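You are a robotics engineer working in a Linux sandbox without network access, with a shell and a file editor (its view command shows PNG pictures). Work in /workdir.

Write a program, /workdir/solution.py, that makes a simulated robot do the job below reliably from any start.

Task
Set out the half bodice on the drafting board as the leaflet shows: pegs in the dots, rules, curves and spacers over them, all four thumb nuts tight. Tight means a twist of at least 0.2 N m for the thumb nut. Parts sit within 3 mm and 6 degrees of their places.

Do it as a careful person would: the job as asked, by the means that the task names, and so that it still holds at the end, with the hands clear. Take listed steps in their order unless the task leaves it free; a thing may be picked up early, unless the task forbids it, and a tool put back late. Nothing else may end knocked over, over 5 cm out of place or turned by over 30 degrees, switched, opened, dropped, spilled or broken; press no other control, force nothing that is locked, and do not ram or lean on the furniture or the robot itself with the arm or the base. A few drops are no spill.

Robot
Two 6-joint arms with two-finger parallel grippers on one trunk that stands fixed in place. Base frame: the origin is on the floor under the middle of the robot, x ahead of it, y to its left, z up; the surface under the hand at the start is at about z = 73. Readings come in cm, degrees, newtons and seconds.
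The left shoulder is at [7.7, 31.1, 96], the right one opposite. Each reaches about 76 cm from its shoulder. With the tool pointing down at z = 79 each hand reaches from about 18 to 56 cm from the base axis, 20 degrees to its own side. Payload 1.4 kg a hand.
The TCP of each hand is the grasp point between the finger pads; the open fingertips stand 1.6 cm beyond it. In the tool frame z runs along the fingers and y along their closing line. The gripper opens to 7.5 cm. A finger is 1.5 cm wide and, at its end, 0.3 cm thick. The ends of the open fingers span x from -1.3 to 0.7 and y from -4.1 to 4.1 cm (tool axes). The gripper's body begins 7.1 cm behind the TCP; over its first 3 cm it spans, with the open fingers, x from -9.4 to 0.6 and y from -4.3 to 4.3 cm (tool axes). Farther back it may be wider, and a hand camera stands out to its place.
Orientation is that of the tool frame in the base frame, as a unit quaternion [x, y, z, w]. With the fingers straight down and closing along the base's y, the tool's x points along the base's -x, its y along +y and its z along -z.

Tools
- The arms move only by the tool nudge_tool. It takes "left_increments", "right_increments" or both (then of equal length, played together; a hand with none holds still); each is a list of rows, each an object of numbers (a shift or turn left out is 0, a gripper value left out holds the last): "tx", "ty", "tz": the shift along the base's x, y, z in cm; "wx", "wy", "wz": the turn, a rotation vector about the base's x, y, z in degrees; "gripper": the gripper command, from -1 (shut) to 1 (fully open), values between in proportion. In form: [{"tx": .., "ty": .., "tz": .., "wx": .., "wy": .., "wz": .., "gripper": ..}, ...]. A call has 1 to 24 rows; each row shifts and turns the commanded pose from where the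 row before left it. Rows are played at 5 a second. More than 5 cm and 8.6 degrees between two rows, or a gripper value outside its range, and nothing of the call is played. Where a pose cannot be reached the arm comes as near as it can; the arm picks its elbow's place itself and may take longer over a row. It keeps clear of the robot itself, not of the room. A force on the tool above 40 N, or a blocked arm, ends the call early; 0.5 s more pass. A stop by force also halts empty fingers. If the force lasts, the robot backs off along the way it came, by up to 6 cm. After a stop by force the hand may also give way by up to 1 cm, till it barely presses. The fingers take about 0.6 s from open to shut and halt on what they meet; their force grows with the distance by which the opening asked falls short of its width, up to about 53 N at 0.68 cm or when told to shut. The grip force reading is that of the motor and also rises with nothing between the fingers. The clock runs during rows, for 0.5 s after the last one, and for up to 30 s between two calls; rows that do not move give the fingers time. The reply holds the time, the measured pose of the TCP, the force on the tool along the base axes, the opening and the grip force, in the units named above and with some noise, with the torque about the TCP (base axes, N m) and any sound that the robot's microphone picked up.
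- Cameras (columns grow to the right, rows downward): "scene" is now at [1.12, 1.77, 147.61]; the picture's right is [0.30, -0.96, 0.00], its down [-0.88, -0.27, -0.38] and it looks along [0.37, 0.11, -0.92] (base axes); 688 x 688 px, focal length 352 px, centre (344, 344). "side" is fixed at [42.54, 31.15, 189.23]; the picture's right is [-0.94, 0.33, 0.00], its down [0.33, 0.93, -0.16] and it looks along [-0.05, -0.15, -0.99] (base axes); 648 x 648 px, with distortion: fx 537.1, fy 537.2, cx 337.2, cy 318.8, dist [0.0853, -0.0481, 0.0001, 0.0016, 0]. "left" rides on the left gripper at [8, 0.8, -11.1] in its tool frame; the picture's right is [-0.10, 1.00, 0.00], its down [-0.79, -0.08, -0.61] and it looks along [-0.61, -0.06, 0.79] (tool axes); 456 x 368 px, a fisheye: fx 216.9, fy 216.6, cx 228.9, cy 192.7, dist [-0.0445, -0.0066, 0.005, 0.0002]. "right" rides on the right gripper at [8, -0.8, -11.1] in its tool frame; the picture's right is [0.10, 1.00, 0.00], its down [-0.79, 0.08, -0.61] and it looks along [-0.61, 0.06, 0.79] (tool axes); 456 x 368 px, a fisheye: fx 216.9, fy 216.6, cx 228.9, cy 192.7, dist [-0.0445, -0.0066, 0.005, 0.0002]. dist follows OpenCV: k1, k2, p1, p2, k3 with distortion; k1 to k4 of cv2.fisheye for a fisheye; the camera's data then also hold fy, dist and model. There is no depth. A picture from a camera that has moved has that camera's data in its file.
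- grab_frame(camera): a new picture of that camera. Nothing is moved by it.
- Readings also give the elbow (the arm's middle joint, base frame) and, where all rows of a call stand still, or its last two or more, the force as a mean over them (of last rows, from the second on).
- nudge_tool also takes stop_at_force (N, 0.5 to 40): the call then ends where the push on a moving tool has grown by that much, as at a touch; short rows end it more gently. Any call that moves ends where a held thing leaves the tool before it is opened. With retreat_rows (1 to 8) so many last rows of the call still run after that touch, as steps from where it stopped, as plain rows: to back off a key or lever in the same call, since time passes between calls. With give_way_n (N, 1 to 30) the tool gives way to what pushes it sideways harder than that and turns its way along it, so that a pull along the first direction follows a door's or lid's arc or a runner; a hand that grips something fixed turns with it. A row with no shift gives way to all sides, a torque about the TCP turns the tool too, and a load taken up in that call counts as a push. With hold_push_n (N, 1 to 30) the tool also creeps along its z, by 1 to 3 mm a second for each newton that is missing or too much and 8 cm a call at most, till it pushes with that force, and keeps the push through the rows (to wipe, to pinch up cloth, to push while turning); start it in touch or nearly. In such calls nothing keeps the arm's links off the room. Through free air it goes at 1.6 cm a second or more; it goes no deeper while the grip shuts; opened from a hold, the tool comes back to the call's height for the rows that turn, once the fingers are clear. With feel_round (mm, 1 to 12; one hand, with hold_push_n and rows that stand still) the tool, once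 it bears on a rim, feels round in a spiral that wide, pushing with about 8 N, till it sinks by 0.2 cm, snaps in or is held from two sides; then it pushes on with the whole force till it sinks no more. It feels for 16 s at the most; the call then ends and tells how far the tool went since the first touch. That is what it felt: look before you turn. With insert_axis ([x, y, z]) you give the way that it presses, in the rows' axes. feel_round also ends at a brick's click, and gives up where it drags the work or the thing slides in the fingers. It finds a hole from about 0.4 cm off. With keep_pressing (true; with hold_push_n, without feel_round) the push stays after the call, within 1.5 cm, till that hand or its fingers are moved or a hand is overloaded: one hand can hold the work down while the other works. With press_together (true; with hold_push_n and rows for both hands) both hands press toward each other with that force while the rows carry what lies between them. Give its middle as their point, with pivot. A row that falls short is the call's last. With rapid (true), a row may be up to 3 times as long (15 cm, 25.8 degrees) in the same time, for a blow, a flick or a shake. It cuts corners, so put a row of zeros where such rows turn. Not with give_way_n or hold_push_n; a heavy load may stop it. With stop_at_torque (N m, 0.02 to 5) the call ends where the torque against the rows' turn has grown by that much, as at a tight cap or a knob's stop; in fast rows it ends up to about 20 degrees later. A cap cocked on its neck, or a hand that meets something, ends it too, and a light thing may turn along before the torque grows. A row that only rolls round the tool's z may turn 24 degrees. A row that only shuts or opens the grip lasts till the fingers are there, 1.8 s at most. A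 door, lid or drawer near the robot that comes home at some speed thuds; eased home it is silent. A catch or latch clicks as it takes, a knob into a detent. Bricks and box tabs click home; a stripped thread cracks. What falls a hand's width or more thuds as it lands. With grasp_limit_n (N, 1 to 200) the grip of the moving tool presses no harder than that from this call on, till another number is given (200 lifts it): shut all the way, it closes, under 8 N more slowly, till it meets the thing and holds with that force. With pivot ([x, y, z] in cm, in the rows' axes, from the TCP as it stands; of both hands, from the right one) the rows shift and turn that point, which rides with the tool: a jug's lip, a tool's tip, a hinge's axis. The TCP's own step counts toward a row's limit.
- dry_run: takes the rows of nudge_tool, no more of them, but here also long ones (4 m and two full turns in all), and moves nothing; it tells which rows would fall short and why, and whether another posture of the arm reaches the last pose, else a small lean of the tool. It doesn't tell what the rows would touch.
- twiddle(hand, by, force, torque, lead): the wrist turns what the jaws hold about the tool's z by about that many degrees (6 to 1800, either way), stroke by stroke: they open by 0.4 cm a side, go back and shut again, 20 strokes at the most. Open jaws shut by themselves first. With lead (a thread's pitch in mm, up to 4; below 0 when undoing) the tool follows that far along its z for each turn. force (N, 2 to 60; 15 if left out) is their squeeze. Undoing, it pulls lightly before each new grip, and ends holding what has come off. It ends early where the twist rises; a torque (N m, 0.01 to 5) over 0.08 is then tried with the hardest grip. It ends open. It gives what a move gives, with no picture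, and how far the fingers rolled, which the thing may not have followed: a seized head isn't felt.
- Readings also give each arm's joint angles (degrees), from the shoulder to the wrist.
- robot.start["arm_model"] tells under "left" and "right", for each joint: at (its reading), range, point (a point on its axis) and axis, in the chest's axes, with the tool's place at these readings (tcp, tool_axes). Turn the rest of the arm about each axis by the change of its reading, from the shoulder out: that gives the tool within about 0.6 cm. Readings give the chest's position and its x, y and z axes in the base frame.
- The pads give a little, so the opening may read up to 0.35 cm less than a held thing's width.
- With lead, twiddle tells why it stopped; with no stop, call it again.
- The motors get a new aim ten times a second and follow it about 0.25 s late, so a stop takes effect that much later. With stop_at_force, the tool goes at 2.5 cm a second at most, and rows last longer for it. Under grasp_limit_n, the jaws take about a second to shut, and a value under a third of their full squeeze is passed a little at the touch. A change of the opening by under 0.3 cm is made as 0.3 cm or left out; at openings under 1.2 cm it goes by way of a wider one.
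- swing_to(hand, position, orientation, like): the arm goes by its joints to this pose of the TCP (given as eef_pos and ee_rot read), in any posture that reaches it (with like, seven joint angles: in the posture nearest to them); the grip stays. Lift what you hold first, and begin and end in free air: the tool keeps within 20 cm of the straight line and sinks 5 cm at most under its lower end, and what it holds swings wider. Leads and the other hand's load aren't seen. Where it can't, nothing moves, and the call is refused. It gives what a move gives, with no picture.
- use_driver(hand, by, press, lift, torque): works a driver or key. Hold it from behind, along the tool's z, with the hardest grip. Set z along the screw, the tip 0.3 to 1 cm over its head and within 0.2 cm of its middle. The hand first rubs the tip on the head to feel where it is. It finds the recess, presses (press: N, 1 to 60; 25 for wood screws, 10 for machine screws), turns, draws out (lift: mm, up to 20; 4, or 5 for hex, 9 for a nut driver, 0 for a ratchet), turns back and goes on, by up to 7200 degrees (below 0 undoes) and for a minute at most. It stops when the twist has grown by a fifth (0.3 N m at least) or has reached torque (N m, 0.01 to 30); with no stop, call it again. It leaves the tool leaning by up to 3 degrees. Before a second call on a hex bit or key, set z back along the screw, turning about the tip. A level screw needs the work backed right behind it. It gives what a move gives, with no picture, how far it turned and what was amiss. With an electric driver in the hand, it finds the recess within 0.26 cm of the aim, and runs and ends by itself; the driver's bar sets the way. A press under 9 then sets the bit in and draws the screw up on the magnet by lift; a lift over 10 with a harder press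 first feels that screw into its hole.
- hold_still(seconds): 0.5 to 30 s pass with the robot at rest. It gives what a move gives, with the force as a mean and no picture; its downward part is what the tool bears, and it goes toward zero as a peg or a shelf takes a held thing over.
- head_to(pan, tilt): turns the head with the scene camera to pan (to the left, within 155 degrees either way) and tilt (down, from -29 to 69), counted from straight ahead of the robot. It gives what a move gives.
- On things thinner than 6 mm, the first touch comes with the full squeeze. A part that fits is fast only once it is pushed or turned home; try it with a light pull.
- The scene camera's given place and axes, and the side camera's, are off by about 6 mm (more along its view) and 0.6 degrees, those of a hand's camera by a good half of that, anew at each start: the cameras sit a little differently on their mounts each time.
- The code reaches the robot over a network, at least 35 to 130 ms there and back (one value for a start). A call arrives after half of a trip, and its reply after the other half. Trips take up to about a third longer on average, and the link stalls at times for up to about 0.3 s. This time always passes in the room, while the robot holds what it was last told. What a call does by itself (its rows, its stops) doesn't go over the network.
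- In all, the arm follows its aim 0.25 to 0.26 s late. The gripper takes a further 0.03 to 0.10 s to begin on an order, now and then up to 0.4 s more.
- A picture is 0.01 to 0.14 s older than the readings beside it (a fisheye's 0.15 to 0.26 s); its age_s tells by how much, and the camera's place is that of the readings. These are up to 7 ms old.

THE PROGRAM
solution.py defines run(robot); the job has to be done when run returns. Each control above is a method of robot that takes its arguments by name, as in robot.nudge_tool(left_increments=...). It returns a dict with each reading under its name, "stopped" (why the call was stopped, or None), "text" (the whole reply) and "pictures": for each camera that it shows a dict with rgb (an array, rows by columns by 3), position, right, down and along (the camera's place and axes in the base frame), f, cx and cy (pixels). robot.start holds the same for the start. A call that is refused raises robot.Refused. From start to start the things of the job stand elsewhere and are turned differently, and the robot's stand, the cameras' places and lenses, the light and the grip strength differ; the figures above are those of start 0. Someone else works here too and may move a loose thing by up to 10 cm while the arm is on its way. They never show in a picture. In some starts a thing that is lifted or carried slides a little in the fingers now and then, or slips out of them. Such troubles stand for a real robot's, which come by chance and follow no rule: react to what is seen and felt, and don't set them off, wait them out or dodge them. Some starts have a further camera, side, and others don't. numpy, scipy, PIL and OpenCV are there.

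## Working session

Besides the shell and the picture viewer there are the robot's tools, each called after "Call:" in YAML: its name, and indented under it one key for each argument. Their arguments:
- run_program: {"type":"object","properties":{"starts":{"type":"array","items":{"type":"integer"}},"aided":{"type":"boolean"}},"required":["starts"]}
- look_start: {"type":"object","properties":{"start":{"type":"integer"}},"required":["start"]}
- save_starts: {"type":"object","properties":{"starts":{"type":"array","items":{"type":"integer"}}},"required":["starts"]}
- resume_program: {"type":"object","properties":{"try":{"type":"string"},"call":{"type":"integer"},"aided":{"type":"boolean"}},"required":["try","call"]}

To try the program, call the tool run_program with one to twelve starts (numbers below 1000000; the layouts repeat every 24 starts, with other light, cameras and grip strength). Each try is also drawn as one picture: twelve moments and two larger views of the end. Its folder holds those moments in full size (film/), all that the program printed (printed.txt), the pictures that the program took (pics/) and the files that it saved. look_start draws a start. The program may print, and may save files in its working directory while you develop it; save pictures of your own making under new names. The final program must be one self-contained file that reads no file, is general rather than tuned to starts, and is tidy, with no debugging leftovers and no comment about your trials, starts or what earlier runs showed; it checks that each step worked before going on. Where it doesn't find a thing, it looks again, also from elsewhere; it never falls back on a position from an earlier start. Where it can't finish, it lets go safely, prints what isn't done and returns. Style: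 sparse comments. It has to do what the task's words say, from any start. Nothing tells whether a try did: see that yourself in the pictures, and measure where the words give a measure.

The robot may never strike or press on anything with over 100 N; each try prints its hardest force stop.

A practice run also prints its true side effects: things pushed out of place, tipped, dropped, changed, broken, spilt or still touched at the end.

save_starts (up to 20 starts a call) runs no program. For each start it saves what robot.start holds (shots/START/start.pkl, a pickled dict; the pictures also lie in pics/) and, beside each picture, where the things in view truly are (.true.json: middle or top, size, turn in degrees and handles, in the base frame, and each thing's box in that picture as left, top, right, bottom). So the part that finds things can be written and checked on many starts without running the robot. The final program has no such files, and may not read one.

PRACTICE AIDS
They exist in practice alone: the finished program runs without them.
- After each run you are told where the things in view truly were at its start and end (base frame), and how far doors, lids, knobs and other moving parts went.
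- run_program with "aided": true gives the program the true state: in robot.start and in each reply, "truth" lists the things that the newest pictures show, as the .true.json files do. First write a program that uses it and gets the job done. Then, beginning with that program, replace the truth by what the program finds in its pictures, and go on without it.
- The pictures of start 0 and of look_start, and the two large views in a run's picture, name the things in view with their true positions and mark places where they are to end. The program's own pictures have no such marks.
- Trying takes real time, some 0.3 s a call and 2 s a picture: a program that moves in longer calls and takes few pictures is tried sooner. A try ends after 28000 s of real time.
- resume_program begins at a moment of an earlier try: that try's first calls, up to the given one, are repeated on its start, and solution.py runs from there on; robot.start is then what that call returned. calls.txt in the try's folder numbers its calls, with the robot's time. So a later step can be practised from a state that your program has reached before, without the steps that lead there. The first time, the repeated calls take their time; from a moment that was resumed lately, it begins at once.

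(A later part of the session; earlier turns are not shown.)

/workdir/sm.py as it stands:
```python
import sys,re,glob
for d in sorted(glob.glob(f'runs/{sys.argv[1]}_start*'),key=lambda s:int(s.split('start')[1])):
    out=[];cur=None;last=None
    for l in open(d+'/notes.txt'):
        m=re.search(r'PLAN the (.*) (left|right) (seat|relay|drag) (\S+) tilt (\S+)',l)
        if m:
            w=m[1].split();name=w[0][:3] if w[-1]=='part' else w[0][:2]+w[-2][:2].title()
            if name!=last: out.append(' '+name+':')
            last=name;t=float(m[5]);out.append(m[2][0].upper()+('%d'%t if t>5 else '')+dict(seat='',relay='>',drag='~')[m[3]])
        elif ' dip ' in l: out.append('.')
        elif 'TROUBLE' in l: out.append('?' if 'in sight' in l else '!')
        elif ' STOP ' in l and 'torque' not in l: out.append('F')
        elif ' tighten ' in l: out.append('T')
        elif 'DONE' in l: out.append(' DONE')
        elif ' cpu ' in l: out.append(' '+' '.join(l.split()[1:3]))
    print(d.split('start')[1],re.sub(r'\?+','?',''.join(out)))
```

Call:
run_program:
  starts: [48,49,50,51,52,53,55,56,57,59,60,67]
  aided: true

```text
start 48: the program ran to its end; ended at 2480 s after 1272 calls; force stops 1, the hardest at 40 N; side effects: none; picture: runs/034_start48/film.png
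truly, at the start (base frame, cm): drafting board middle [31.7, 17.3, 75.9], turned -93.0 degrees; brass peg middle [52.7, 38.1, 75.8], turned 99.0 degrees; brass peg middle [53.3, 34.2, 75.8], turned 99.0 degrees; brass peg middle [53.9, 30.2, 75.8], turned 99.0 degrees; brass peg middle [54.5, 26.3, 75.8], turned 99.0 degrees; brass peg middle [55.1, 22.3, 75.8], turned 99.0 degrees; blue centre line rule middle [34.4, 45.2, 73.4], turned -3.0 degrees; red armhole line rule middle [27.7, 58.7, 73.4], turned -7.0 degrees; green side seam rule middle [27.6, -11.7, 73.4], turned -6.0 degrees; yellow chest line rule middle [29.1, 51.3, 73.4], turned 178.0 degrees; orange waist line rule middle [42.0, 66.0, 73.4], turned 8.0 degrees; purple neckline curve middle [21.8, -23.1, 73.4], turned -95.0 degrees; teal shoulder rule middle [45.5, -26.1, 73.4], turned -92.0 degrees; pink armhole curve middle [34.3, -23.6, 73.4], turned -97.0 degrees; black spacer middle [56.1, 1.0, 73.4], turned 151.0 degrees; black spacer middle [58.7, -17.0, 73.4], turned 103.0 degrees
truly, at the end (base frame, cm): drafting board middle [31.7, 17.3, 75.9], turned -92.0 degrees; brass peg middle [44.3, 29.5, 76.0], turned 21.0 degrees; brass peg middle [43.7, 14.2, 76.0], turned 0.0 degrees; brass peg middle [25.5, 35.4, 76.0], turned 72.0 degrees; brass peg middle [25.1, 25.2, 76.0], turned -48.0 degrees; brass peg middle [24.7, 15.0, 76.0], turned -48.0 degrees; blue centre line rule middle [43.6, 13.0, 75.6], turned -92.0 degrees; red armhole line rule middle [25.1, 25.2, 75.6], turned -93.0 degrees; green side seam rule middle [20.5, 6.3, 75.6], turned -84.0 degrees; yellow chest line rule middle [31.7, 14.7, 76.4], turned 178.0 degrees; orange waist line rule middle [32.2, -3.1, 76.4],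 turned -3.0 degrees; purple neckline curve middle [40.0, 33.5, 76.4], turned -93.0 degrees; teal shoulder rule middle [30.6, 36.4, 77.2], turned -168.0 degrees; pink armhole curve middle [22.4, 20.3, 77.2], turned -93.0 degrees; black spacer middle [35.9, 37.5, 75.6], turned -173.0 degrees; black spacer middle [25.1, 25.2, 76.4], turned 170.0 degrees
Trying again for the thumb nut at the under point: the nut is not where it was.
Trying again for the thumb nut at the under point: the nut is not where it was.
Trying again for the thumb nut at the under point: the nut is not where it was.
Trying again for the thumb nut at the under point: the nut is not where it was.
Trying again for the thumb nut at the under point: the nut is not where it was.
Trying again for the thumb nut at the under point: the nut is not where it was.
Trying again for the thumb nut at the under point: the nut is not where it was.
Trying again for the thumb nut at the under point: the nut is not where it was.
Trying again for the thumb nut at the under point: the nut is not where it was.
Trying again for the thumb nut at the under point: the nut is not where it was.
Trying again for the thumb nut at the under point: the nut is not where it was.
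Trying again for the thumb nut at the under point: the nut is not where it was.

start 49: the program ran to its end; ended at 2328 s after 1262 calls; force stops 2, the hardest at 42 N; side effects: none; picture: runs/034_start49/film.png
truly, at the start (base frame, cm): drafting board middle [37.1, 5.7, 75.9], turned -89.0 degrees; brass peg middle [57.1, 29.6, 75.8], turned 106.0 degrees; brass peg middle [58.2, 25.7, 75.8], turned 106.0 degrees; brass peg middle [59.3, 21.9, 75.8], turned 106.0 degrees; brass peg middle [60.5, 18.1, 75.8], turned 106.0 degrees; brass peg middle [61.6, 14.2, 75.8], turned 106.0 degrees; blue centre line rule middle [43.6, 35.9, 73.4], turned -3.0 degrees; red armhole line rule middle [36.4, 47.8, 73.4], turned 1.0 degrees; green side seam rule middle [32.0, -22.9, 73.4], turned -4.0 degrees; yellow chest line rule middle [43.2, 42.4, 73.4], turned -177.0 degrees; orange waist line rule middle [39.8, 59.7, 73.4], turned -21.0 degrees; purple neckline curve middle [28.4, -33.3, 73.4], turned -90.0 degrees; teal shoulder rule middle [51.4, -26.7, 73.4], turned 84.0 degrees; pink armhole curve middle [47.1, -42.6, 73.4], turned 126.0 degrees; black spacer middle [56.1, -12.1, 73.4], turned -28.0 degrees; black spacer middle [56.2, 3.5, 73.4], turned 136.0 degrees
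truly, at the end (base frame, cm): drafting board middle [37.0, 5.7, 75.9], turned -90.0 degrees; brass peg middle [49.0, 18.5, 76.0], turned 86.0 degrees; brass peg middle [49.1, 3.3, 76.0], turned 76.0 degrees; brass peg middle [29.9, 23.4, 76.0], turned 79.0 degrees; brass peg middle [30.0, 13.3, 76.0], turned 76.0 degrees; brass peg middle [30.1, 3.1, 76.0], turned 73.0 degrees; blue centre line rule middle [49.2, 2.0, 75.6], turned -90.0 degrees; red armhole line rule middle [29.9, 13.4, 75.6], turned -89.0 degrees; green side seam rule middle [26.4, -5.9, 75.6], turned 98.0 degrees; yellow chest line rule middle [37.2, 3.1, 76.4], turned -180.0 degrees; orange waist line rule middle [38.4, -14.5, 76.4], turned 0.0 degrees; purple neckline curve middle [44.6, 22.3, 76.4], turned -89.0 degrees; teal shoulder rule middle [34.9, 24.8, 77.2], turned 14.0 degrees; pink armhole curve middle [27.4, 8.2, 77.2], turned -90.0 degrees; black spacer middle [29.9, 23.5, 76.4], turned 25.0 degrees; black spacer middle [40.1, 26.1, 75.6], turned 158.0 degrees
Trying again for the thumb nut at the side point: the nut is not where it was.

start 50: the program ran to its end; ended at 1151 s after 642 calls; force stops 0; side effects: none; picture: runs/034_start50/film.png
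truly, at the start (base frame, cm): drafting board middle [36.7, 18.2, 75.9], turned -93.0 degrees; brass peg middle [58.0, 40.3, 75.8], turned 95.0 degrees; brass peg middle [58.3, 36.3, 75.8], turned 95.0 degrees; brass peg middle [58.6, 32.3, 75.8], turned 95.0 degrees; brass peg middle [59.0, 28.3, 75.8], turned 95.0 degrees; brass peg middle [59.3, 24.3, 75.8], turned 95.0 degrees; blue centre line rule middle [41.5, 45.5, 73.4], turned 0.0 degrees; red armhole line rule middle [33.8, 60.6, 73.4], turned -8.0 degrees; green side seam rule middle [33.5, -10.5, 73.4], turned 7.0 degrees; yellow chest line rule middle [33.9, 50.3, 73.4], turned -180.0 degrees; orange waist line rule middle [39.2, 67.2, 73.4], turned 176.0 degrees; purple neckline curve middle [29.9, -25.5, 73.4], turned -101.0 degrees; teal shoulder rule middle [55.9, -21.9, 73.4], turned 44.0 degrees; pink armhole curve middle [43.4, -22.1, 73.4], turned -94.0 degrees; black spacer middle [58.6, 17.0, 73.4], turned 78.0 degrees; black spacer middle [56.0, 10.4, 73.4], turned 124.0 degrees
truly, at the end (base frame, cm): drafting board middle [36.7, 18.2, 75.9], turned -93.0 degrees; brass peg middle [49.4, 30.3, 76.0], turned -18.0 degrees; brass peg middle [48.7, 15.1, 76.0], turned -40.0 degrees; brass peg middle [30.6, 36.3, 76.0], turned 10.0 degrees; brass peg middle [30.2, 26.1, 76.0], turned -18.0 degrees; brass peg middle [29.7, 16.0, 76.0], turned -48.0 degrees; blue centre line rule middle [48.6, 13.9, 75.6], turned -93.0 degrees; red armhole line rule middle [30.2, 26.1, 75.6], turned -93.0 degrees; green side seam rule middle [25.4, 7.2, 75.6], turned 95.0 degrees; yellow chest line rule middle [33.9, 50.3, 73.4], turned -180.0 degrees; orange waist line rule middle [39.2, 67.2, 73.4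], turned 176.0 degrees; purple neckline curve middle [29.9, -25.5, 73.4], turned -101.0 degrees; teal shoulder rule middle [55.9, -21.9, 73.4], turned 44.0 degrees; pink armhole curve middle [43.4, -22.1, 73.4], turned -94.0 degrees; black spacer middle [40.8, 38.4, 75.6], turned -5.0 degrees; black spacer middle [56.0, 10.4, 73.4], turned 124.0 degrees
Trying again for the spacer at the nape point: the spacer is not where it was.
Trying again for the spacer at the shoulder point: the spacer is not where it was.
Trying again for the spacer at the mid point: the spacer is not where it was.
Trying again for the spacer at the mid point: the spacer is not where it was.
Trying again for the spacer at the mid point: the spacer is not where it was.
Trying again for the spacer at the mid point: nothing for the spacer at the mid point is in sight and in reach.
Trying again for the spacer at the mid point: nothing for the spacer at the mid point is in sight and in reach.
Trying again for the spacer at the mid point: nothing for the spacer at the mid point is in sight and in reach.
Trying again for the spacer at the mid point: nothing for the spacer at the mid point is in sight and in reach.
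Trying again for the spacer at the mid point: nothing for the spacer at the mid point is in sight and in reach.
Trying again for the spacer at the mid point: nothing for the spacer at the mid point is in sight and in reach.
Trying again for the spacer at the mid point: nothing for the spacer at the mid point is in sight and in reach.

start 51: the program ran to its end; ended at 2519 s after 1303 calls; force stops 0; side effects: none; picture: runs/034_start51/film.png
truly, at the start (base frame, cm): drafting board middle [32.6, 13.0, 75.9], turned -91.0 degrees; brass peg middle [54.7, 31.9, 75.8], turned 84.0 degrees; brass peg middle [54.3, 27.9, 75.8], turned 84.0 degrees; brass peg middle [53.9, 23.9, 75.8], turned 84.0 degrees; brass peg middle [53.5, 19.9, 75.8], turned 84.0 degrees; brass peg middle [53.1, 16.0, 75.8], turned 84.0 degrees; blue centre line rule middle [39.0, 41.9, 73.4], turned 0.0 degrees; red armhole line rule middle [31.5, 50.9, 73.4], turned 1.0 degrees; green side seam rule middle [38.7, -13.9, 73.4], turned -1.0 degrees; yellow chest line rule middle [35.0, 46.1, 73.4], turned 180.0 degrees; orange waist line rule middle [41.2, 59.6, 73.4], turned -178.0 degrees; purple neckline curve middle [22.1, -26.0, 73.4], turned -90.0 degrees; teal shoulder rule middle [38.1, -24.3, 73.4], turned 24.0 degrees; pink armhole curve middle [42.3, -40.2, 73.4], turned 169.0 degrees; black spacer middle [52.9, 47.1, 73.4], turned 124.0 degrees; black spacer middle [51.9, -4.9, 73.4], turned 53.0 degrees
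truly, at the end (base frame, cm): drafting board middle [32.6, 13.0, 75.9], turned -91.0 degrees; brass peg middle [25.8, 20.7, 76.0], turned -66.0 degrees; brass peg middle [25.9, 30.9, 76.0], turned 30.0 degrees; brass peg middle [44.7, 10.3, 76.0], turned 141.0 degrees; brass peg middle [44.9, 25.5, 76.0], turned 139.0 degrees; brass peg middle [25.6, 10.5, 76.0], turned -66.0 degrees; blue centre line rule middle [44.6, 9.1, 75.6], turned -91.0 degrees; red armhole line rule middle [25.8, 20.8, 75.6], turned -91.0 degrees; green side seam rule middle [21.7, 1.6, 75.6], turned 97.0 degrees; yellow chest line rule middle [32.7, 10.5, 76.4], turned 179.0 degrees; orange waist line rule middle [33.5, -7.3, 76.4], turned 179.0 degrees; purple neckline curve middle [40.6, 29.4, 76.4], turned -91.0 degrees; teal shoulder rule middle [31.0, 32.1, 77.2], turned 13.0 degrees; pink armhole curve middle [23.2, 15.7, 77.2], turned -91.0 degrees; black spacer middle [36.1, 33.3, 75.6], turned -6.0 degrees; black spacer middle [25.8, 20.8, 76.4], turned 92.0 degrees
Trying again for the thumb nut at the under point: the nut is not where it was.
Trying again for the thumb nut at the under point: the nut is not where it was.
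Trying again for the thumb nut at the under point: the nut is not where it was.
Trying again for the thumb nut at the under point: the nut is not where it was.
Trying again for the thumb nut at the under point: the nut is not where it was.
Trying again for the thumb nut at the under point: the nut is not where it was.
Trying again for the thumb nut at the under point: the nut is not where it was.
Trying again for the thumb nut at the under point: the nut is not where it was.
Trying again for the thumb nut at the under point: the nut is not where it was.
Trying again for the thumb nut at the under point: the nut is not where it was.
Trying again for the thumb nut at the under point: nothing for the thumb nut at the under point is in sight and in reach.
Trying again for the thumb nut at the under point: the nut is not where it was.

start 52: the program ran to its end; ended at 2691 s after 1546 calls; force stops 0; side effects: none; picture: runs/034_start52/film.png
truly, at the start (base frame, cm): drafting board middle [37.3, 11.6, 75.9], turned -88.0 degrees; brass peg middle [57.7, 35.5, 75.8], turned 90.0 degrees; brass peg middle [57.6, 31.5, 75.8], turned 90.0 degrees; brass peg middle [57.6, 27.5, 75.8], turned 90.0 degrees; brass peg middle [57.6, 23.5, 75.8], turned 90.0 degrees; brass peg middle [57.6, 19.5, 75.8], turned 90.0 degrees; blue centre line rule middle [39.3, 40.8, 73.4], turned 1.0 degrees; red armhole line rule middle [32.4, 53.5, 73.4], turned -3.0 degrees; green side seam rule middle [32.0, -18.3, 73.4], turned 0.0 degrees; yellow chest line rule middle [46.0, 47.0, 73.4], turned -180.0 degrees; orange waist line rule middle [47.9, 60.0, 73.4], turned 175.0 degrees; purple neckline curve middle [29.1, -30.0, 73.4], turned -75.0 degrees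; teal shoulder rule middle [59.7, -26.8, 73.4], turned -47.0 degrees; pink armhole curve middle [41.4, -31.1, 73.4], turned -89.0 degrees; black spacer middle [59.1, -1.4, 73.4], turned 41.0 degrees; black spacer middle [57.9, 10.4, 73.4], turned 124.0 degrees
truly, at the end (base frame, cm): drafting board middle [37.2, 11.6, 75.9], turned -88.0 degrees; brass peg middle [29.6, 29.1, 76.0], turned 136.0 degrees; brass peg middle [49.4, 9.5, 76.0], turned 72.0 degrees; brass peg middle [48.7, 24.7, 76.0], turned 77.0 degrees; brass peg middle [29.9, 18.9, 76.0], turned 49.0 degrees; brass peg middle [30.3, 8.8, 76.0], turned 61.0 degrees; blue centre line rule middle [49.4, 8.2, 75.6], turned -88.0 degrees; red armhole line rule middle [30.0, 19.0, 75.6], turned -88.0 degrees; green side seam rule middle [26.8, -0.3, 75.6], turned 100.0 degrees; yellow chest line rule middle [37.4, 9.0, 76.4], turned -178.0 degrees; orange waist line rule middle [39.3, -8.7, 76.4], turned -178.0 degrees; purple neckline curve middle [44.2, 28.3, 76.4], turned -89.0 degrees; teal shoulder rule middle [34.5, 30.6, 77.2], turned 16.0 degrees; pink armhole curve middle [27.6, 13.8, 77.2], turned -88.0 degrees; black spacer middle [30.0, 19.0, 76.4], turned 72.0 degrees; black spacer middle [39.7, 32.0, 75.6], turned 147.0 degrees

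start 53: the program ran to its end; ended at 2565 s after 1349 calls; force stops 0; side effects: none; picture: runs/034_start53/film.png
truly, at the start (base frame, cm): drafting board middle [33.5, 17.0, 75.9], turned -90.0 degrees; brass peg middle [55.9, 33.8, 75.8], turned 91.0 degrees; brass peg middle [56.0, 29.8, 75.8], turned 91.0 degrees; brass peg middle [56.1, 25.8, 75.8], turned 91.0 degrees; brass peg middle [56.1, 21.8, 75.8], turned 91.0 degrees; brass peg middle [56.2, 17.8, 75.8], turned 91.0 degrees; blue centre line rule middle [39.7, 46.0, 73.4], turned 0.0 degrees; red armhole line rule middle [33.0, 56.9, 73.4], turned 1.0 degrees; green side seam rule middle [29.8, -11.9, 73.4], turned -6.0 degrees; yellow chest line rule middle [41.5, 51.8, 73.4], turned -179.0 degrees; orange waist line rule middle [32.5, 67.1, 73.4], turned 151.0 degrees; purple neckline curve middle [22.3, -21.9, 73.4], turned -84.0 degrees; teal shoulder rule middle [47.2, -16.9, 73.4], turned 69.0 degrees; pink armhole curve middle [37.9, -27.2, 73.4], turned -87.0 degrees; black spacer middle [53.6, 1.5, 73.4], turned 74.0 degrees; black spacer middle [53.2, 6.8, 73.4], turned 4.0 degrees
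truly, at the end (base frame, cm): drafting board middle [33.4, 17.0, 75.9], turned -90.0 degrees; brass peg middle [45.5, 29.6, 76.0], turned -176.0 degrees; brass peg middle [45.5, 14.4, 76.0], turned -41.0 degrees; brass peg middle [26.5, 34.8, 76.0], turned -135.0 degrees; brass peg middle [26.4, 24.7, 76.0], turned -35.0 degrees; brass peg middle [26.4, 14.5, 76.0], turned -23.0 degrees; blue centre line rule middle [45.4, 13.2, 75.6], turned -90.0 degrees; red armhole line rule middle [26.4, 24.7, 75.6], turned -90.0 degrees; green side seam rule middle [22.6, 5.6, 75.6], turned -82.0 degrees; yellow chest line rule middle [33.5, 14.4, 76.4], turned 180.0 degrees; orange waist line rule middle [34.5, -3.3, 76.4], turned 180.0 degrees; purple neckline curve middle [41.1, 33.4, 76.4], turned -91.0 degrees; teal shoulder rule middle [31.5, 36.1, 77.2], turned 14.0 degrees; pink armhole curve middle [24.0, 19.6, 77.2], turned -91.0 degrees; black spacer middle [26.5, 34.8, 76.4], turned 153.0 degrees; black spacer middle [36.7, 37.3, 75.6], turned 44.0 degrees
Trying again for the thumb nut at the waist point: the hand could not swing round the nut.
Trying again for the thumb nut at the under point: the hand could not swing round the nut.
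Trying again for the thumb nut at the under point: the hand could not swing round the nut.
Trying again for the thumb nut at the under point: the hand could not swing round the nut.

start 55: the program ran to its end; ended at 2544 s after 1306 calls; force stops 0; side effects: none; picture: runs/034_start55/film.png
truly, at the start (base frame, cm): drafting board middle [33.7, 22.0, 75.9], turned -91.0 degrees; brass peg middle [55.3, 43.4, 75.8], turned 91.0 degrees; brass peg middle [55.3, 39.4, 75.8], turned 91.0 degrees; brass peg middle [55.4, 35.4, 75.8], turned 91.0 degrees; brass peg middle [55.5, 31.4, 75.8], turned 91.0 degrees; brass peg middle [55.6, 27.4, 75.8], turned 91.0 degrees; blue centre line rule middle [50.4, 49.7, 73.4], turned 0.0 degrees; red armhole line rule middle [40.3, 62.2, 73.4], turned 7.0 degrees; green side seam rule middle [29.3, -5.8, 73.4], turned -2.0 degrees; yellow chest line rule middle [34.9, 55.6, 73.4], turned 179.0 degrees; orange waist line rule middle [43.0, 72.0, 73.4], turned -21.0 degrees; purple neckline curve middle [25.2, -15.0, 73.4], turned -81.0 degrees; teal shoulder rule middle [48.2, -20.2, 73.4], turned -156.0 degrees; pink armhole curve middle [64.1, -21.1, 73.4], turned 172.0 degrees; black spacer middle [52.7, 17.9, 73.4], turned -78.0 degrees; black spacer middle [53.0, 1.6, 73.4], turned -167.0 degrees
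truly, at the end (base frame, cm): drafting board middle [33.6, 21.9, 75.9], turned -91.0 degrees; brass peg middle [26.6, 19.4, 76.0], turned 134.0 degrees; brass peg middle [26.8, 29.6, 76.0], turned 164.0 degrees; brass peg middle [26.9, 39.8, 76.0], turned -136.0 degrees; brass peg middle [45.7, 19.2, 76.0], turned 89.0 degrees; brass peg middle [45.9, 34.5, 76.0], turned -165.0 degrees; blue centre line rule middle [45.6, 18.0, 75.6], turned -91.0 degrees; red armhole line rule middle [26.8, 29.6, 75.6], turned -91.0 degrees; green side seam rule middle [22.6, 10.6, 75.6], turned -83.0 degrees; yellow chest line rule middle [33.7, 19.3, 76.4], turned 179.0 degrees; orange waist line rule middle [34.7, 1.5, 76.4], turned -1.0 degrees; purple neckline curve middle [41.5, 38.3, 76.4], turned -91.0 degrees; teal shoulder rule middle [31.9, 41.0, 77.2], turned -167.0 degrees; pink armhole curve middle [24.2, 24.6, 77.2], turned -91.0 degrees; black spacer middle [37.1, 42.2, 75.6], turned 54.0 degrees; black spacer middle [26.7, 29.6, 76.4], turned 155.0 degrees
Trying again for the spacer at the shoulder point: the spacer is not where it was.
Trying again for the spacer at the shoulder point: the spacer is not where it was.
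Trying again for the spacer at the mid point: the spacer is not where it was.
Trying again for the thumb nut at the nape point: the hand could not swing round the nut.

start 56: the program ran to its end; ended at 2469 s after 1283 calls; force stops 0; side effects: none; picture: runs/034_start56/film.png
truly, at the start (base frame, cm): drafting board middle [31.6, 17.4, 75.9], turned -91.0 degrees; brass peg middle [53.1, 38.6, 75.8], turned 102.0 degrees; brass peg middle [53.9, 34.7, 75.8], turned 102.0 degrees; brass peg middle [54.7, 30.8, 75.8], turned 102.0 degrees; brass peg middle [55.6, 26.9, 75.8], turned 102.0 degrees; brass peg middle [56.4, 23.0, 75.8], turned 102.0 degrees; blue centre line rule middle [35.2, 45.7, 73.4], turned 0.0 degrees; red armhole line rule middle [35.8, 67.2, 73.4], turned 179.0 degrees; green side seam rule middle [26.1, -11.6, 73.4], turned -5.0 degrees; yellow chest line rule middle [46.3, 52.7, 73.4], turned 168.0 degrees; orange waist line rule middle [32.8, 61.4, 73.4], turned 180.0 degrees; purple neckline curve middle [26.5, -29.8, 73.4], turned -33.0 degrees; teal shoulder rule middle [43.5, -18.7, 73.4], turned -67.0 degrees; pink armhole curve middle [48.4, -33.6, 73.4], turned -178.0 degrees; black spacer middle [53.5, 5.4, 73.4], turned 72.0 degrees; black spacer middle [53.5, 12.7, 73.4], turned -51.0 degrees
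truly, at the end (base frame, cm): drafting board middle [31.5, 17.4, 75.9], turned -91.0 degrees; brass peg middle [43.9, 29.8, 76.0], turned 13.0 degrees; brass peg middle [43.5, 14.6, 76.0], turned -16.0 degrees; brass peg middle [25.0, 35.4, 76.0], turned 13.0 degrees; brass peg middle [24.8, 25.2, 76.0], turned -16.0 degrees; brass peg middle [24.5, 15.1, 76.0], turned 14.0 degrees; blue centre line rule middle [43.5, 13.4, 75.6], turned -91.0 degrees; red armhole line rule middle [24.8, 25.3, 75.6], turned 89.0 degrees; green side seam rule middle [20.5, 6.2, 75.6], turned -83.0 degrees; yellow chest line rule middle [31.6, 14.9, 76.4], turned 179.0 degrees; orange waist line rule middle [32.3, -2.9, 76.4], turned 179.0 degrees; purple neckline curve middle [39.6, 33.8, 76.4], turned -91.0 degrees; teal shoulder rule middle [30.0, 36.5, 77.2], turned 13.0 degrees; pink armhole curve middle [22.1, 20.2, 77.2], turned -91.0 degrees; black spacer middle [24.7, 25.2, 76.4], turned 120.0 degrees; black spacer middle [35.1, 37.6, 75.6], turned -126.0 degrees
Trying again for the spacer at the shoulder point: the spacer is not where it was.

start 57: the program ran to its end; ended at 2454 s after 1309 calls; force stops 1, the hardest at 53 N; side effects: none; picture: runs/034_start57/film.png
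truly, at the start (base frame, cm): drafting board middle [36.8, 12.4, 75.9], turned -89.0 degrees; brass peg middle [58.4, 35.6, 75.8], turned 89.0 degrees; brass peg middle [58.3, 31.6, 75.8], turned 89.0 degrees; brass peg middle [58.2, 27.6, 75.8], turned 89.0 degrees; brass peg middle [58.2, 23.6, 75.8], turned 89.0 degrees; brass peg middle [58.1, 19.6, 75.8], turned 89.0 degrees; blue centre line rule middle [41.5, 40.5, 73.4], turned 0.0 degrees; red armhole line rule middle [36.7, 53.3, 73.4], turned 1.0 degrees; green side seam rule middle [31.3, -17.6, 73.4], turned 4.0 degrees; yellow chest line rule middle [47.6, 46.8, 73.4], turned -180.0 degrees; orange waist line rule middle [39.2, 61.8, 73.4], turned -175.0 degrees; purple neckline curve middle [29.8, -28.8, 73.4], turned -94.0 degrees; teal shoulder rule middle [58.5, -33.7, 73.4], turned -61.0 degrees; pink armhole curve middle [44.5, -37.1, 73.4], turned 118.0 degrees; black spacer middle [56.3, 14.1, 73.4], turned 26.0 degrees; black spacer middle [56.8, -10.5, 73.4], turned 151.0 degrees
truly, at the end (base frame, cm): drafting board middle [36.8, 12.4, 75.9], turned -89.0 degrees; brass peg middle [29.8, 9.8, 76.0], turned -158.0 degrees; brass peg middle [29.8, 19.9, 76.0], turned 16.0 degrees; brass peg middle [29.7, 30.1, 76.0], turned 15.0 degrees; brass peg middle [48.9, 10.0, 76.0], turned 71.0 degrees; brass peg middle [48.8, 25.2, 76.0], turned 76.0 degrees; blue centre line rule middle [48.9, 8.7, 75.6], turned -89.0 degrees; red armhole line rule middle [29.8, 20.0, 75.6], turned -90.0 degrees; green side seam rule middle [26.1, 0.8, 75.6], turned 99.0 degrees; yellow chest line rule middle [36.9, 9.8, 76.4], turned -179.0 degrees; orange waist line rule middle [38.2, -7.9, 76.4], turned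 -179.0 degrees; purple neckline curve middle [44.3, 28.9, 76.4], turned -89.0 degrees; teal shoulder rule middle [34.6, 31.5, 77.2], turned 15.0 degrees; pink armhole curve middle [27.3, 14.9, 77.2], turned -90.0 degrees; black spacer middle [39.9, 32.8, 75.6], turned 46.0 degrees; black spacer middle [29.8, 19.9, 76.4], turned -169.0 degrees
Trying again for the pink part: the pink is not where it was.
Trying again for the thumb nut at the under point: the nut is not on its stud.
Trying again for the thumb nut at the under point: the nut is not where it was.
Trying again for the thumb nut at the under point: the nut is not where it was.
Trying again for the thumb nut at the under point: the nut is not where it was.
Trying again for the thumb nut at the under point: the nut is not where it was.
Trying again for the thumb nut at the under point: the nut is not where it was.
Trying again for the thumb nut at the under point: the nut is not where it was.
Trying again for the thumb nut at the under point: the right arm was stopped on its way: None.
Trying again for the thumb nut at the under point: the nut is not where it was.
Trying again for the thumb nut at the under point: the nut is not where it was.
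Trying again for the thumb nut at the under point: the nut is not where it was.

start 59: the program ran to its end; ended at 2304 s after 1250 calls; force stops 0; side effects: none; picture: runs/034_start59/film.png
truly, at the start (base frame, cm): drafting board middle [36.2, 20.6, 75.9], turned -89.0 degrees; brass peg middle [58.5, 34.4, 75.8], turned 81.0 degrees; brass peg middle [57.8, 30.4, 75.8], turned 81.0 degrees; brass peg middle [57.2, 26.5, 75.8], turned 81.0 degrees; brass peg middle [56.6, 22.5, 75.8], turned 81.0 degrees; brass peg middle [56.0, 18.5, 75.8], turned 81.0 degrees; blue centre line rule middle [39.7, 50.3, 73.4], turned -2.0 degrees; red armhole line rule middle [32.3, 63.4, 73.4], turned 2.0 degrees; green side seam rule middle [34.8, -7.3, 73.4], turned 1.0 degrees; yellow chest line rule middle [40.0, 56.1, 73.4], turned 180.0 degrees; orange waist line rule middle [37.4, 70.0, 73.4], turned -6.0 degrees; purple neckline curve middle [28.5, -16.7, 73.4], turned -101.0 degrees; teal shoulder rule middle [53.9, -28.8, 73.4], turned 29.0 degrees; pink armhole curve middle [42.1, -17.5, 73.4], turned -90.0 degrees; black spacer middle [58.2, 3.2, 73.4], turned 88.0 degrees; black spacer middle [56.2, 9.8, 73.4], turned 56.0 degrees
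truly, at the end (base frame, cm): drafting board middle [36.1, 20.5, 75.9], turned -89.0 degrees; brass peg middle [29.2, 17.9, 76.0], turned 29.0 degrees; brass peg middle [29.1, 28.1, 76.0], turned -164.0 degrees; brass peg middle [28.9, 38.2, 76.0], turned -134.0 degrees; brass peg middle [48.2, 18.2, 76.0], turned 72.0 degrees; brass peg middle [48.0, 33.4, 76.0], turned -164.0 degrees; blue centre line rule middle [48.2, 16.9, 75.6], turned -89.0 degrees; red armhole line rule middle [29.1, 28.0, 75.6], turned -89.0 degrees; green side seam rule middle [25.4, 8.9, 75.6], turned 99.0 degrees; yellow chest line rule middle [36.2, 18.0, 76.4], turned -179.0 degrees; orange waist line rule middle [37.6, 0.1, 76.4], turned 1.0 degrees; purple neckline curve middle [43.5, 37.1, 76.4], turned -90.0 degrees; teal shoulder rule middle [33.9, 39.6, 77.2], turned 15.0 degrees; pink armhole curve middle [26.6, 22.9, 77.2], turned -89.0 degrees; black spacer middle [28.9, 38.2, 76.4], turned 72.0 degrees; black spacer middle [39.0, 41.0, 75.6], turned 96.0 degrees

start 60: the program ran to its end; ended at 2308 s after 1201 calls; force stops 0; side effects: none; picture: runs/034_start60/film.png
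truly, at the start (base frame, cm): drafting board middle [33.0, 17.5, 75.9], turned -89.0 degrees; brass peg middle [52.4, 35.2, 75.8], turned 89.0 degrees; brass peg middle [52.3, 31.2, 75.8], turned 89.0 degrees; brass peg middle [52.2, 27.2, 75.8], turned 89.0 degrees; brass peg middle [52.1, 23.2, 75.8], turned 89.0 degrees; brass peg middle [52.0, 19.2, 75.8], turned 89.0 degrees; blue centre line rule middle [36.5, 46.1, 73.4], turned 0.0 degrees; red armhole line rule middle [33.0, 55.9, 73.4], turned 0.0 degrees; green side seam rule middle [29.8, -11.1, 73.4], turned 3.0 degrees; yellow chest line rule middle [34.3, 50.5, 73.4], turned 180.0 degrees; orange waist line rule middle [33.4, 62.7, 73.4], turned 172.0 degrees; purple neckline curve middle [22.2, -24.1, 73.4], turned -80.0 degrees; teal shoulder rule middle [49.7, -27.3, 73.4], turned 13.0 degrees; pink armhole curve middle [35.5, -26.3, 73.4], turned -93.0 degrees; black spacer middle [53.9, 6.9, 73.4], turned 47.0 degrees; black spacer middle [52.3, 1.3, 73.4], turned -101.0 degrees
truly, at the end (base frame, cm): drafting board middle [33.0, 17.5, 75.9], turned -89.0 degrees; brass peg middle [25.7, 35.1, 76.0], turned 76.0 degrees; brass peg middle [44.8, 30.4, 76.0], turned 86.0 degrees; brass peg middle [45.1, 15.1, 76.0], turned 72.0 degrees; brass peg middle [25.9, 25.0, 76.0], turned -13.0 degrees; brass peg middle [26.1, 14.8, 76.0], turned 46.0 degrees; blue centre line rule middle [45.1, 13.9, 75.6], turned -89.0 degrees; red armhole line rule middle [25.9, 25.0, 75.6], turned -89.0 degrees; green side seam rule middle [22.3, 5.8, 75.6], turned 99.0 degrees; yellow chest line rule middle [33.1, 14.9, 76.4], turned -179.0 degrees; orange waist line rule middle [34.6, -2.8, 76.4], turned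 -179.0 degrees; purple neckline curve middle [40.4, 34.1, 76.4], turned -89.0 degrees; teal shoulder rule middle [30.7, 36.5, 77.2], turned 15.0 degrees; pink armhole curve middle [23.5, 19.9, 77.2], turned -89.0 degrees; black spacer middle [35.9, 37.9, 75.6], turned 67.0 degrees; black spacer middle [25.7, 35.1, 76.4], turned -2.0 degrees

start 67: the program ran to its end; ended at 2225 s after 1141 calls; force stops 0; side effects: none; picture: runs/034_start67/film.png
truly, at the start (base frame, cm): drafting board middle [33.5, 17.0, 75.9], turned -90.0 degrees; brass peg middle [52.9, 38.1, 75.8], turned 88.0 degrees; brass peg middle [52.7, 34.1, 75.8], turned 88.0 degrees; brass peg middle [52.6, 30.1, 75.8], turned 88.0 degrees; brass peg middle [52.4, 26.1, 75.8], turned 88.0 degrees; brass peg middle [52.3, 22.1, 75.8], turned 88.0 degrees; blue centre line rule middle [37.8, 44.2, 73.4], turned -2.0 degrees; red armhole line rule middle [36.6, 57.7, 73.4], turned 2.0 degrees; green side seam rule middle [32.3, -11.2, 73.4], turned -3.0 degrees; yellow chest line rule middle [30.0, 51.2, 73.4], turned -180.0 degrees; orange waist line rule middle [38.0, 66.3, 73.4], turned 166.0 degrees; purple neckline curve middle [25.6, -27.0, 73.4], turned -80.0 degrees; teal shoulder rule middle [50.4, -21.4, 73.4], turned -11.0 degrees; pink armhole curve middle [37.8, -22.1, 73.4], turned -88.0 degrees; black spacer middle [53.9, 13.8, 73.4], turned 130.0 degrees; black spacer middle [51.2, -12.2, 73.4], turned -117.0 degrees
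truly, at the end (base frame, cm): drafting board middle [33.4, 17.0, 75.9], turned -90.0 degrees; brass peg middle [45.5, 14.4, 76.0], turned 18.0 degrees; brass peg middle [26.4, 24.7, 76.0], turned -16.0 degrees; brass peg middle [26.4, 14.5, 76.0], turned 135.0 degrees; brass peg middle [26.5, 34.9, 76.0], turned -166.0 degrees; brass peg middle [45.5, 29.7, 76.0], turned 165.0 degrees; blue centre line rule middle [45.5, 13.2, 75.6], turned -90.0 degrees; red armhole line rule middle [26.4, 24.7, 75.6], turned -91.0 degrees; green side seam rule middle [22.6, 5.5, 75.6], turned -82.0 degrees; yellow chest line rule middle [33.5, 14.4, 76.4], turned 180.0 degrees; orange waist line rule middle [34.5, -3.2, 76.4], turned 180.0 degrees; purple neckline curve middle [41.0, 33.5, 76.4], turned -91.0 degrees; teal shoulder rule middle [31.5, 36.1, 77.2], turned 14.0 degrees; pink armhole curve middle [23.9, 19.6, 77.2], turned -90.0 degrees; black spacer middle [36.6, 37.4, 75.6], turned 49.0 degrees; black spacer middle [26.5, 34.9, 76.4], turned 9.0 degrees
```

```bash
cd /workdir && ls && python3 sm.py 034 | head -150 && wc -l src/*.py
```

```text
an1.py
an10.py
an11.py
an12.py
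an13.py
an14.py
an15.py
an16.py
an17.py
an18.py
an19.py
an2.py
an20.py
an21.py
an22.py
an23.py
an24.py
an25.py
an26.py
an27.py
an28.py
an29.py
an3.py
an30.py
an31.py
an32.py
an33.py
an34.py
an35.py
an36.py
an37.py
an38.py
an4.py
an40.py
an41.py
an42.py
an43.py
an44.py
an45.py
an5.py
an6.py
an7.py
an8.py
an9.py
blob.py
cam.py
ck.py
dev.py
devnote.py
discs.pkl
e1.py
ed.py
exp1.py
exp10.py
exp11.py
exp12.py
exp13.py
exp14.py
exp15.py
exp16.py
exp2.py
exp3.py
exp4.py
exp5.py
exp6.py
exp7.py
exp8.py
exp9.py
kin.py
ln.sh
main.py
mk.sh
mont.py
pics
runs
shots
sm.py
solution.py
src
src_031
src_033
start0
t1.py
tab.py
trk.py
v
vm.py
vn.py
48  peNe:L. peCh:L. peSh:L. peMi:L. peAr:L.F gre:L10. red:L. blu:L. spNa:L35. spSh:R10>L. spMi:R28. ora:L10. yel:L. pur:R20>L. pin:R20. tea:R>L. thWa:R.TT thSi:L.T thNa:R28>L.T thUn:R50~!R50~!R50~!R50~!R50~!R50~!L10!R50~!R50~!L10!L10!L10!! t2480 w5970
49  peNe:L20.. peCh:L28. peSh:L28. peMi:L35.F peAr:L35.F gre:R. red:L. blu:L20. spNa:L28. spSh:R35. spMi:R35. ora:L20. yel:L.. pur:R>L10. pin:R. tea:R>L. thWa:R..T thSi:R28>!R28>R.T thNa:R28>L.T thUn:R35>L....T DONE t2328 w6069
50  peNe:L. peCh:L. peSh:L10. peMi:L. peAr:L. gre:R. red:L. blu:L. spNa:L20!L. spSh:R10>!L28. spMi:R42!R35!R>!?! t1134 w1375
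51  peNe:L10. peCh:L10.. peSh:L. peMi:L. peAr:L. gre:R10R10. red:L. blu:L. spNa:L. spSh:L20. spMi:R28. ora:L10. yel:L. pur:R20>L. pin:R10. tea:R>L. thWa:R.T thSi:L...T thNa:R20>L.T thUn:R56~!R56~!R48>!R48>!R!L10!R48>!R!L28>!R48>!?R!! t2518 w6061
52  peNe:L20. peCh:L20. peSh:L20. peMi:L20. peAr:L20. gre:R. red:L. blu:L10........ spNa:L28.. spSh:L35.. spMi:R35. ora:L20. yel:L. pur:R>L. pin:R10. tea:R35>L. thWa:R20.T thSi:R42>R.T thNa:R42>L..T thUn:R48>L..T DONE t2690 w5893
53  peNe:L. peCh:L. peSh:L. peMi:L. peAr:L. gre:L10. red:LL. blu:L. spNa:L20. spSh:L20. spMi:R35. ora:L.. yel:L. pur:R20>L. pin:R20. tea:R>L.. thWa:L10.T!T thSi:R28>R.T thNa:R35>L.T thUn:R42>L...!!!T DONE t2564 w6479
55  peNe:L. peCh:L35. peSh:L. peMi:L. peAr:L. gre:L. red:L10. blu:L10. spNa:L. spSh:R>!L!L. spMi:R>!L28. ora:L35~L42... yel:L. pur:R10>L. pin:R35. tea:R>L. thWa:R10.T thSi:R.T thNa:L35>L.!T thUn:R42>L..T DONE t2543 w5831
56  peNe:L. peCh:L. peSh:L10. peMi:L20. peAr:L42.. gre:L. red:L. blu:L. spNa:L. spSh:L20!L35. spMi:L35~L. ora:L. yel:L. pur:R>L. pin:R20. tea:R>L. thWa:R.T thSi:R.T thNa:R42>L.T thUn:R48>L10..T DONE t2468 w6574
57  peNe:L28.. peCh:L35. peSh:L35. peMi:L35.F peAr:L20... gre:R. red:L. blu:L10. spNa:L20. spSh:L28. spMi:R28. ora:L10. yel:L10. pur:R>L. pin:R10!R10. tea:R20>L. thWa:R10.T thSi:R..TT thNa:R20>L..T thUn:R35>L.!L!L!L42>!L!L!R35~!R35~!L!R35~!L!! t2454 w5571
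59  peNe:L. peCh:L20. peSh:L. peMi:L. peAr:L20. gre:R. red:L. blu:L. spNa:L20.. spSh:L28. spMi:R43~L28. ora:L10. yel:L. pur:L10. pin:R20. tea:R10>L. thWa:R10.TT thSi:R.T thNa:R28>L.T thUn:R28>L..T DONE t2304 w5942
60  peNe:L10. peCh:L10. peSh:L. peMi:L. peAr:L10. gre:LL. red:L. blu:L. spNa:L20. spSh:L20. spMi:R28. ora:L. yel:L. pur:R20>L. pin:R20. tea:R>L. thWa:R10.TTT thSi:R.T thNa:R28>L.T thUn:R42>L..TT DONE t2307 w6316
67  peNe:L. peCh:L10. peSh:L. peMi:L. peAr:L. gre:L10. red:LL. blu:L. spNa:L. spSh:R10>L. spMi:R35. ora:L10. yel:L. pur:R10>L. pin:R20. tea:R10>L. thWa:R10.T thSi:R..T thNa:L.T thUn:R28>L..T DONE t2225 w5769
  127 src/a_geom.py
   84 src/b_kin.py
  142 src/c_parts.py
  253 src/d_pic.py
  227 src/e_arm.py
  306 src/f_table.py
  183 src/g_plan.py
  177 src/h_stock.py
  337 src/i_hands.py
   97 src/j_job.py
 1933 total
```

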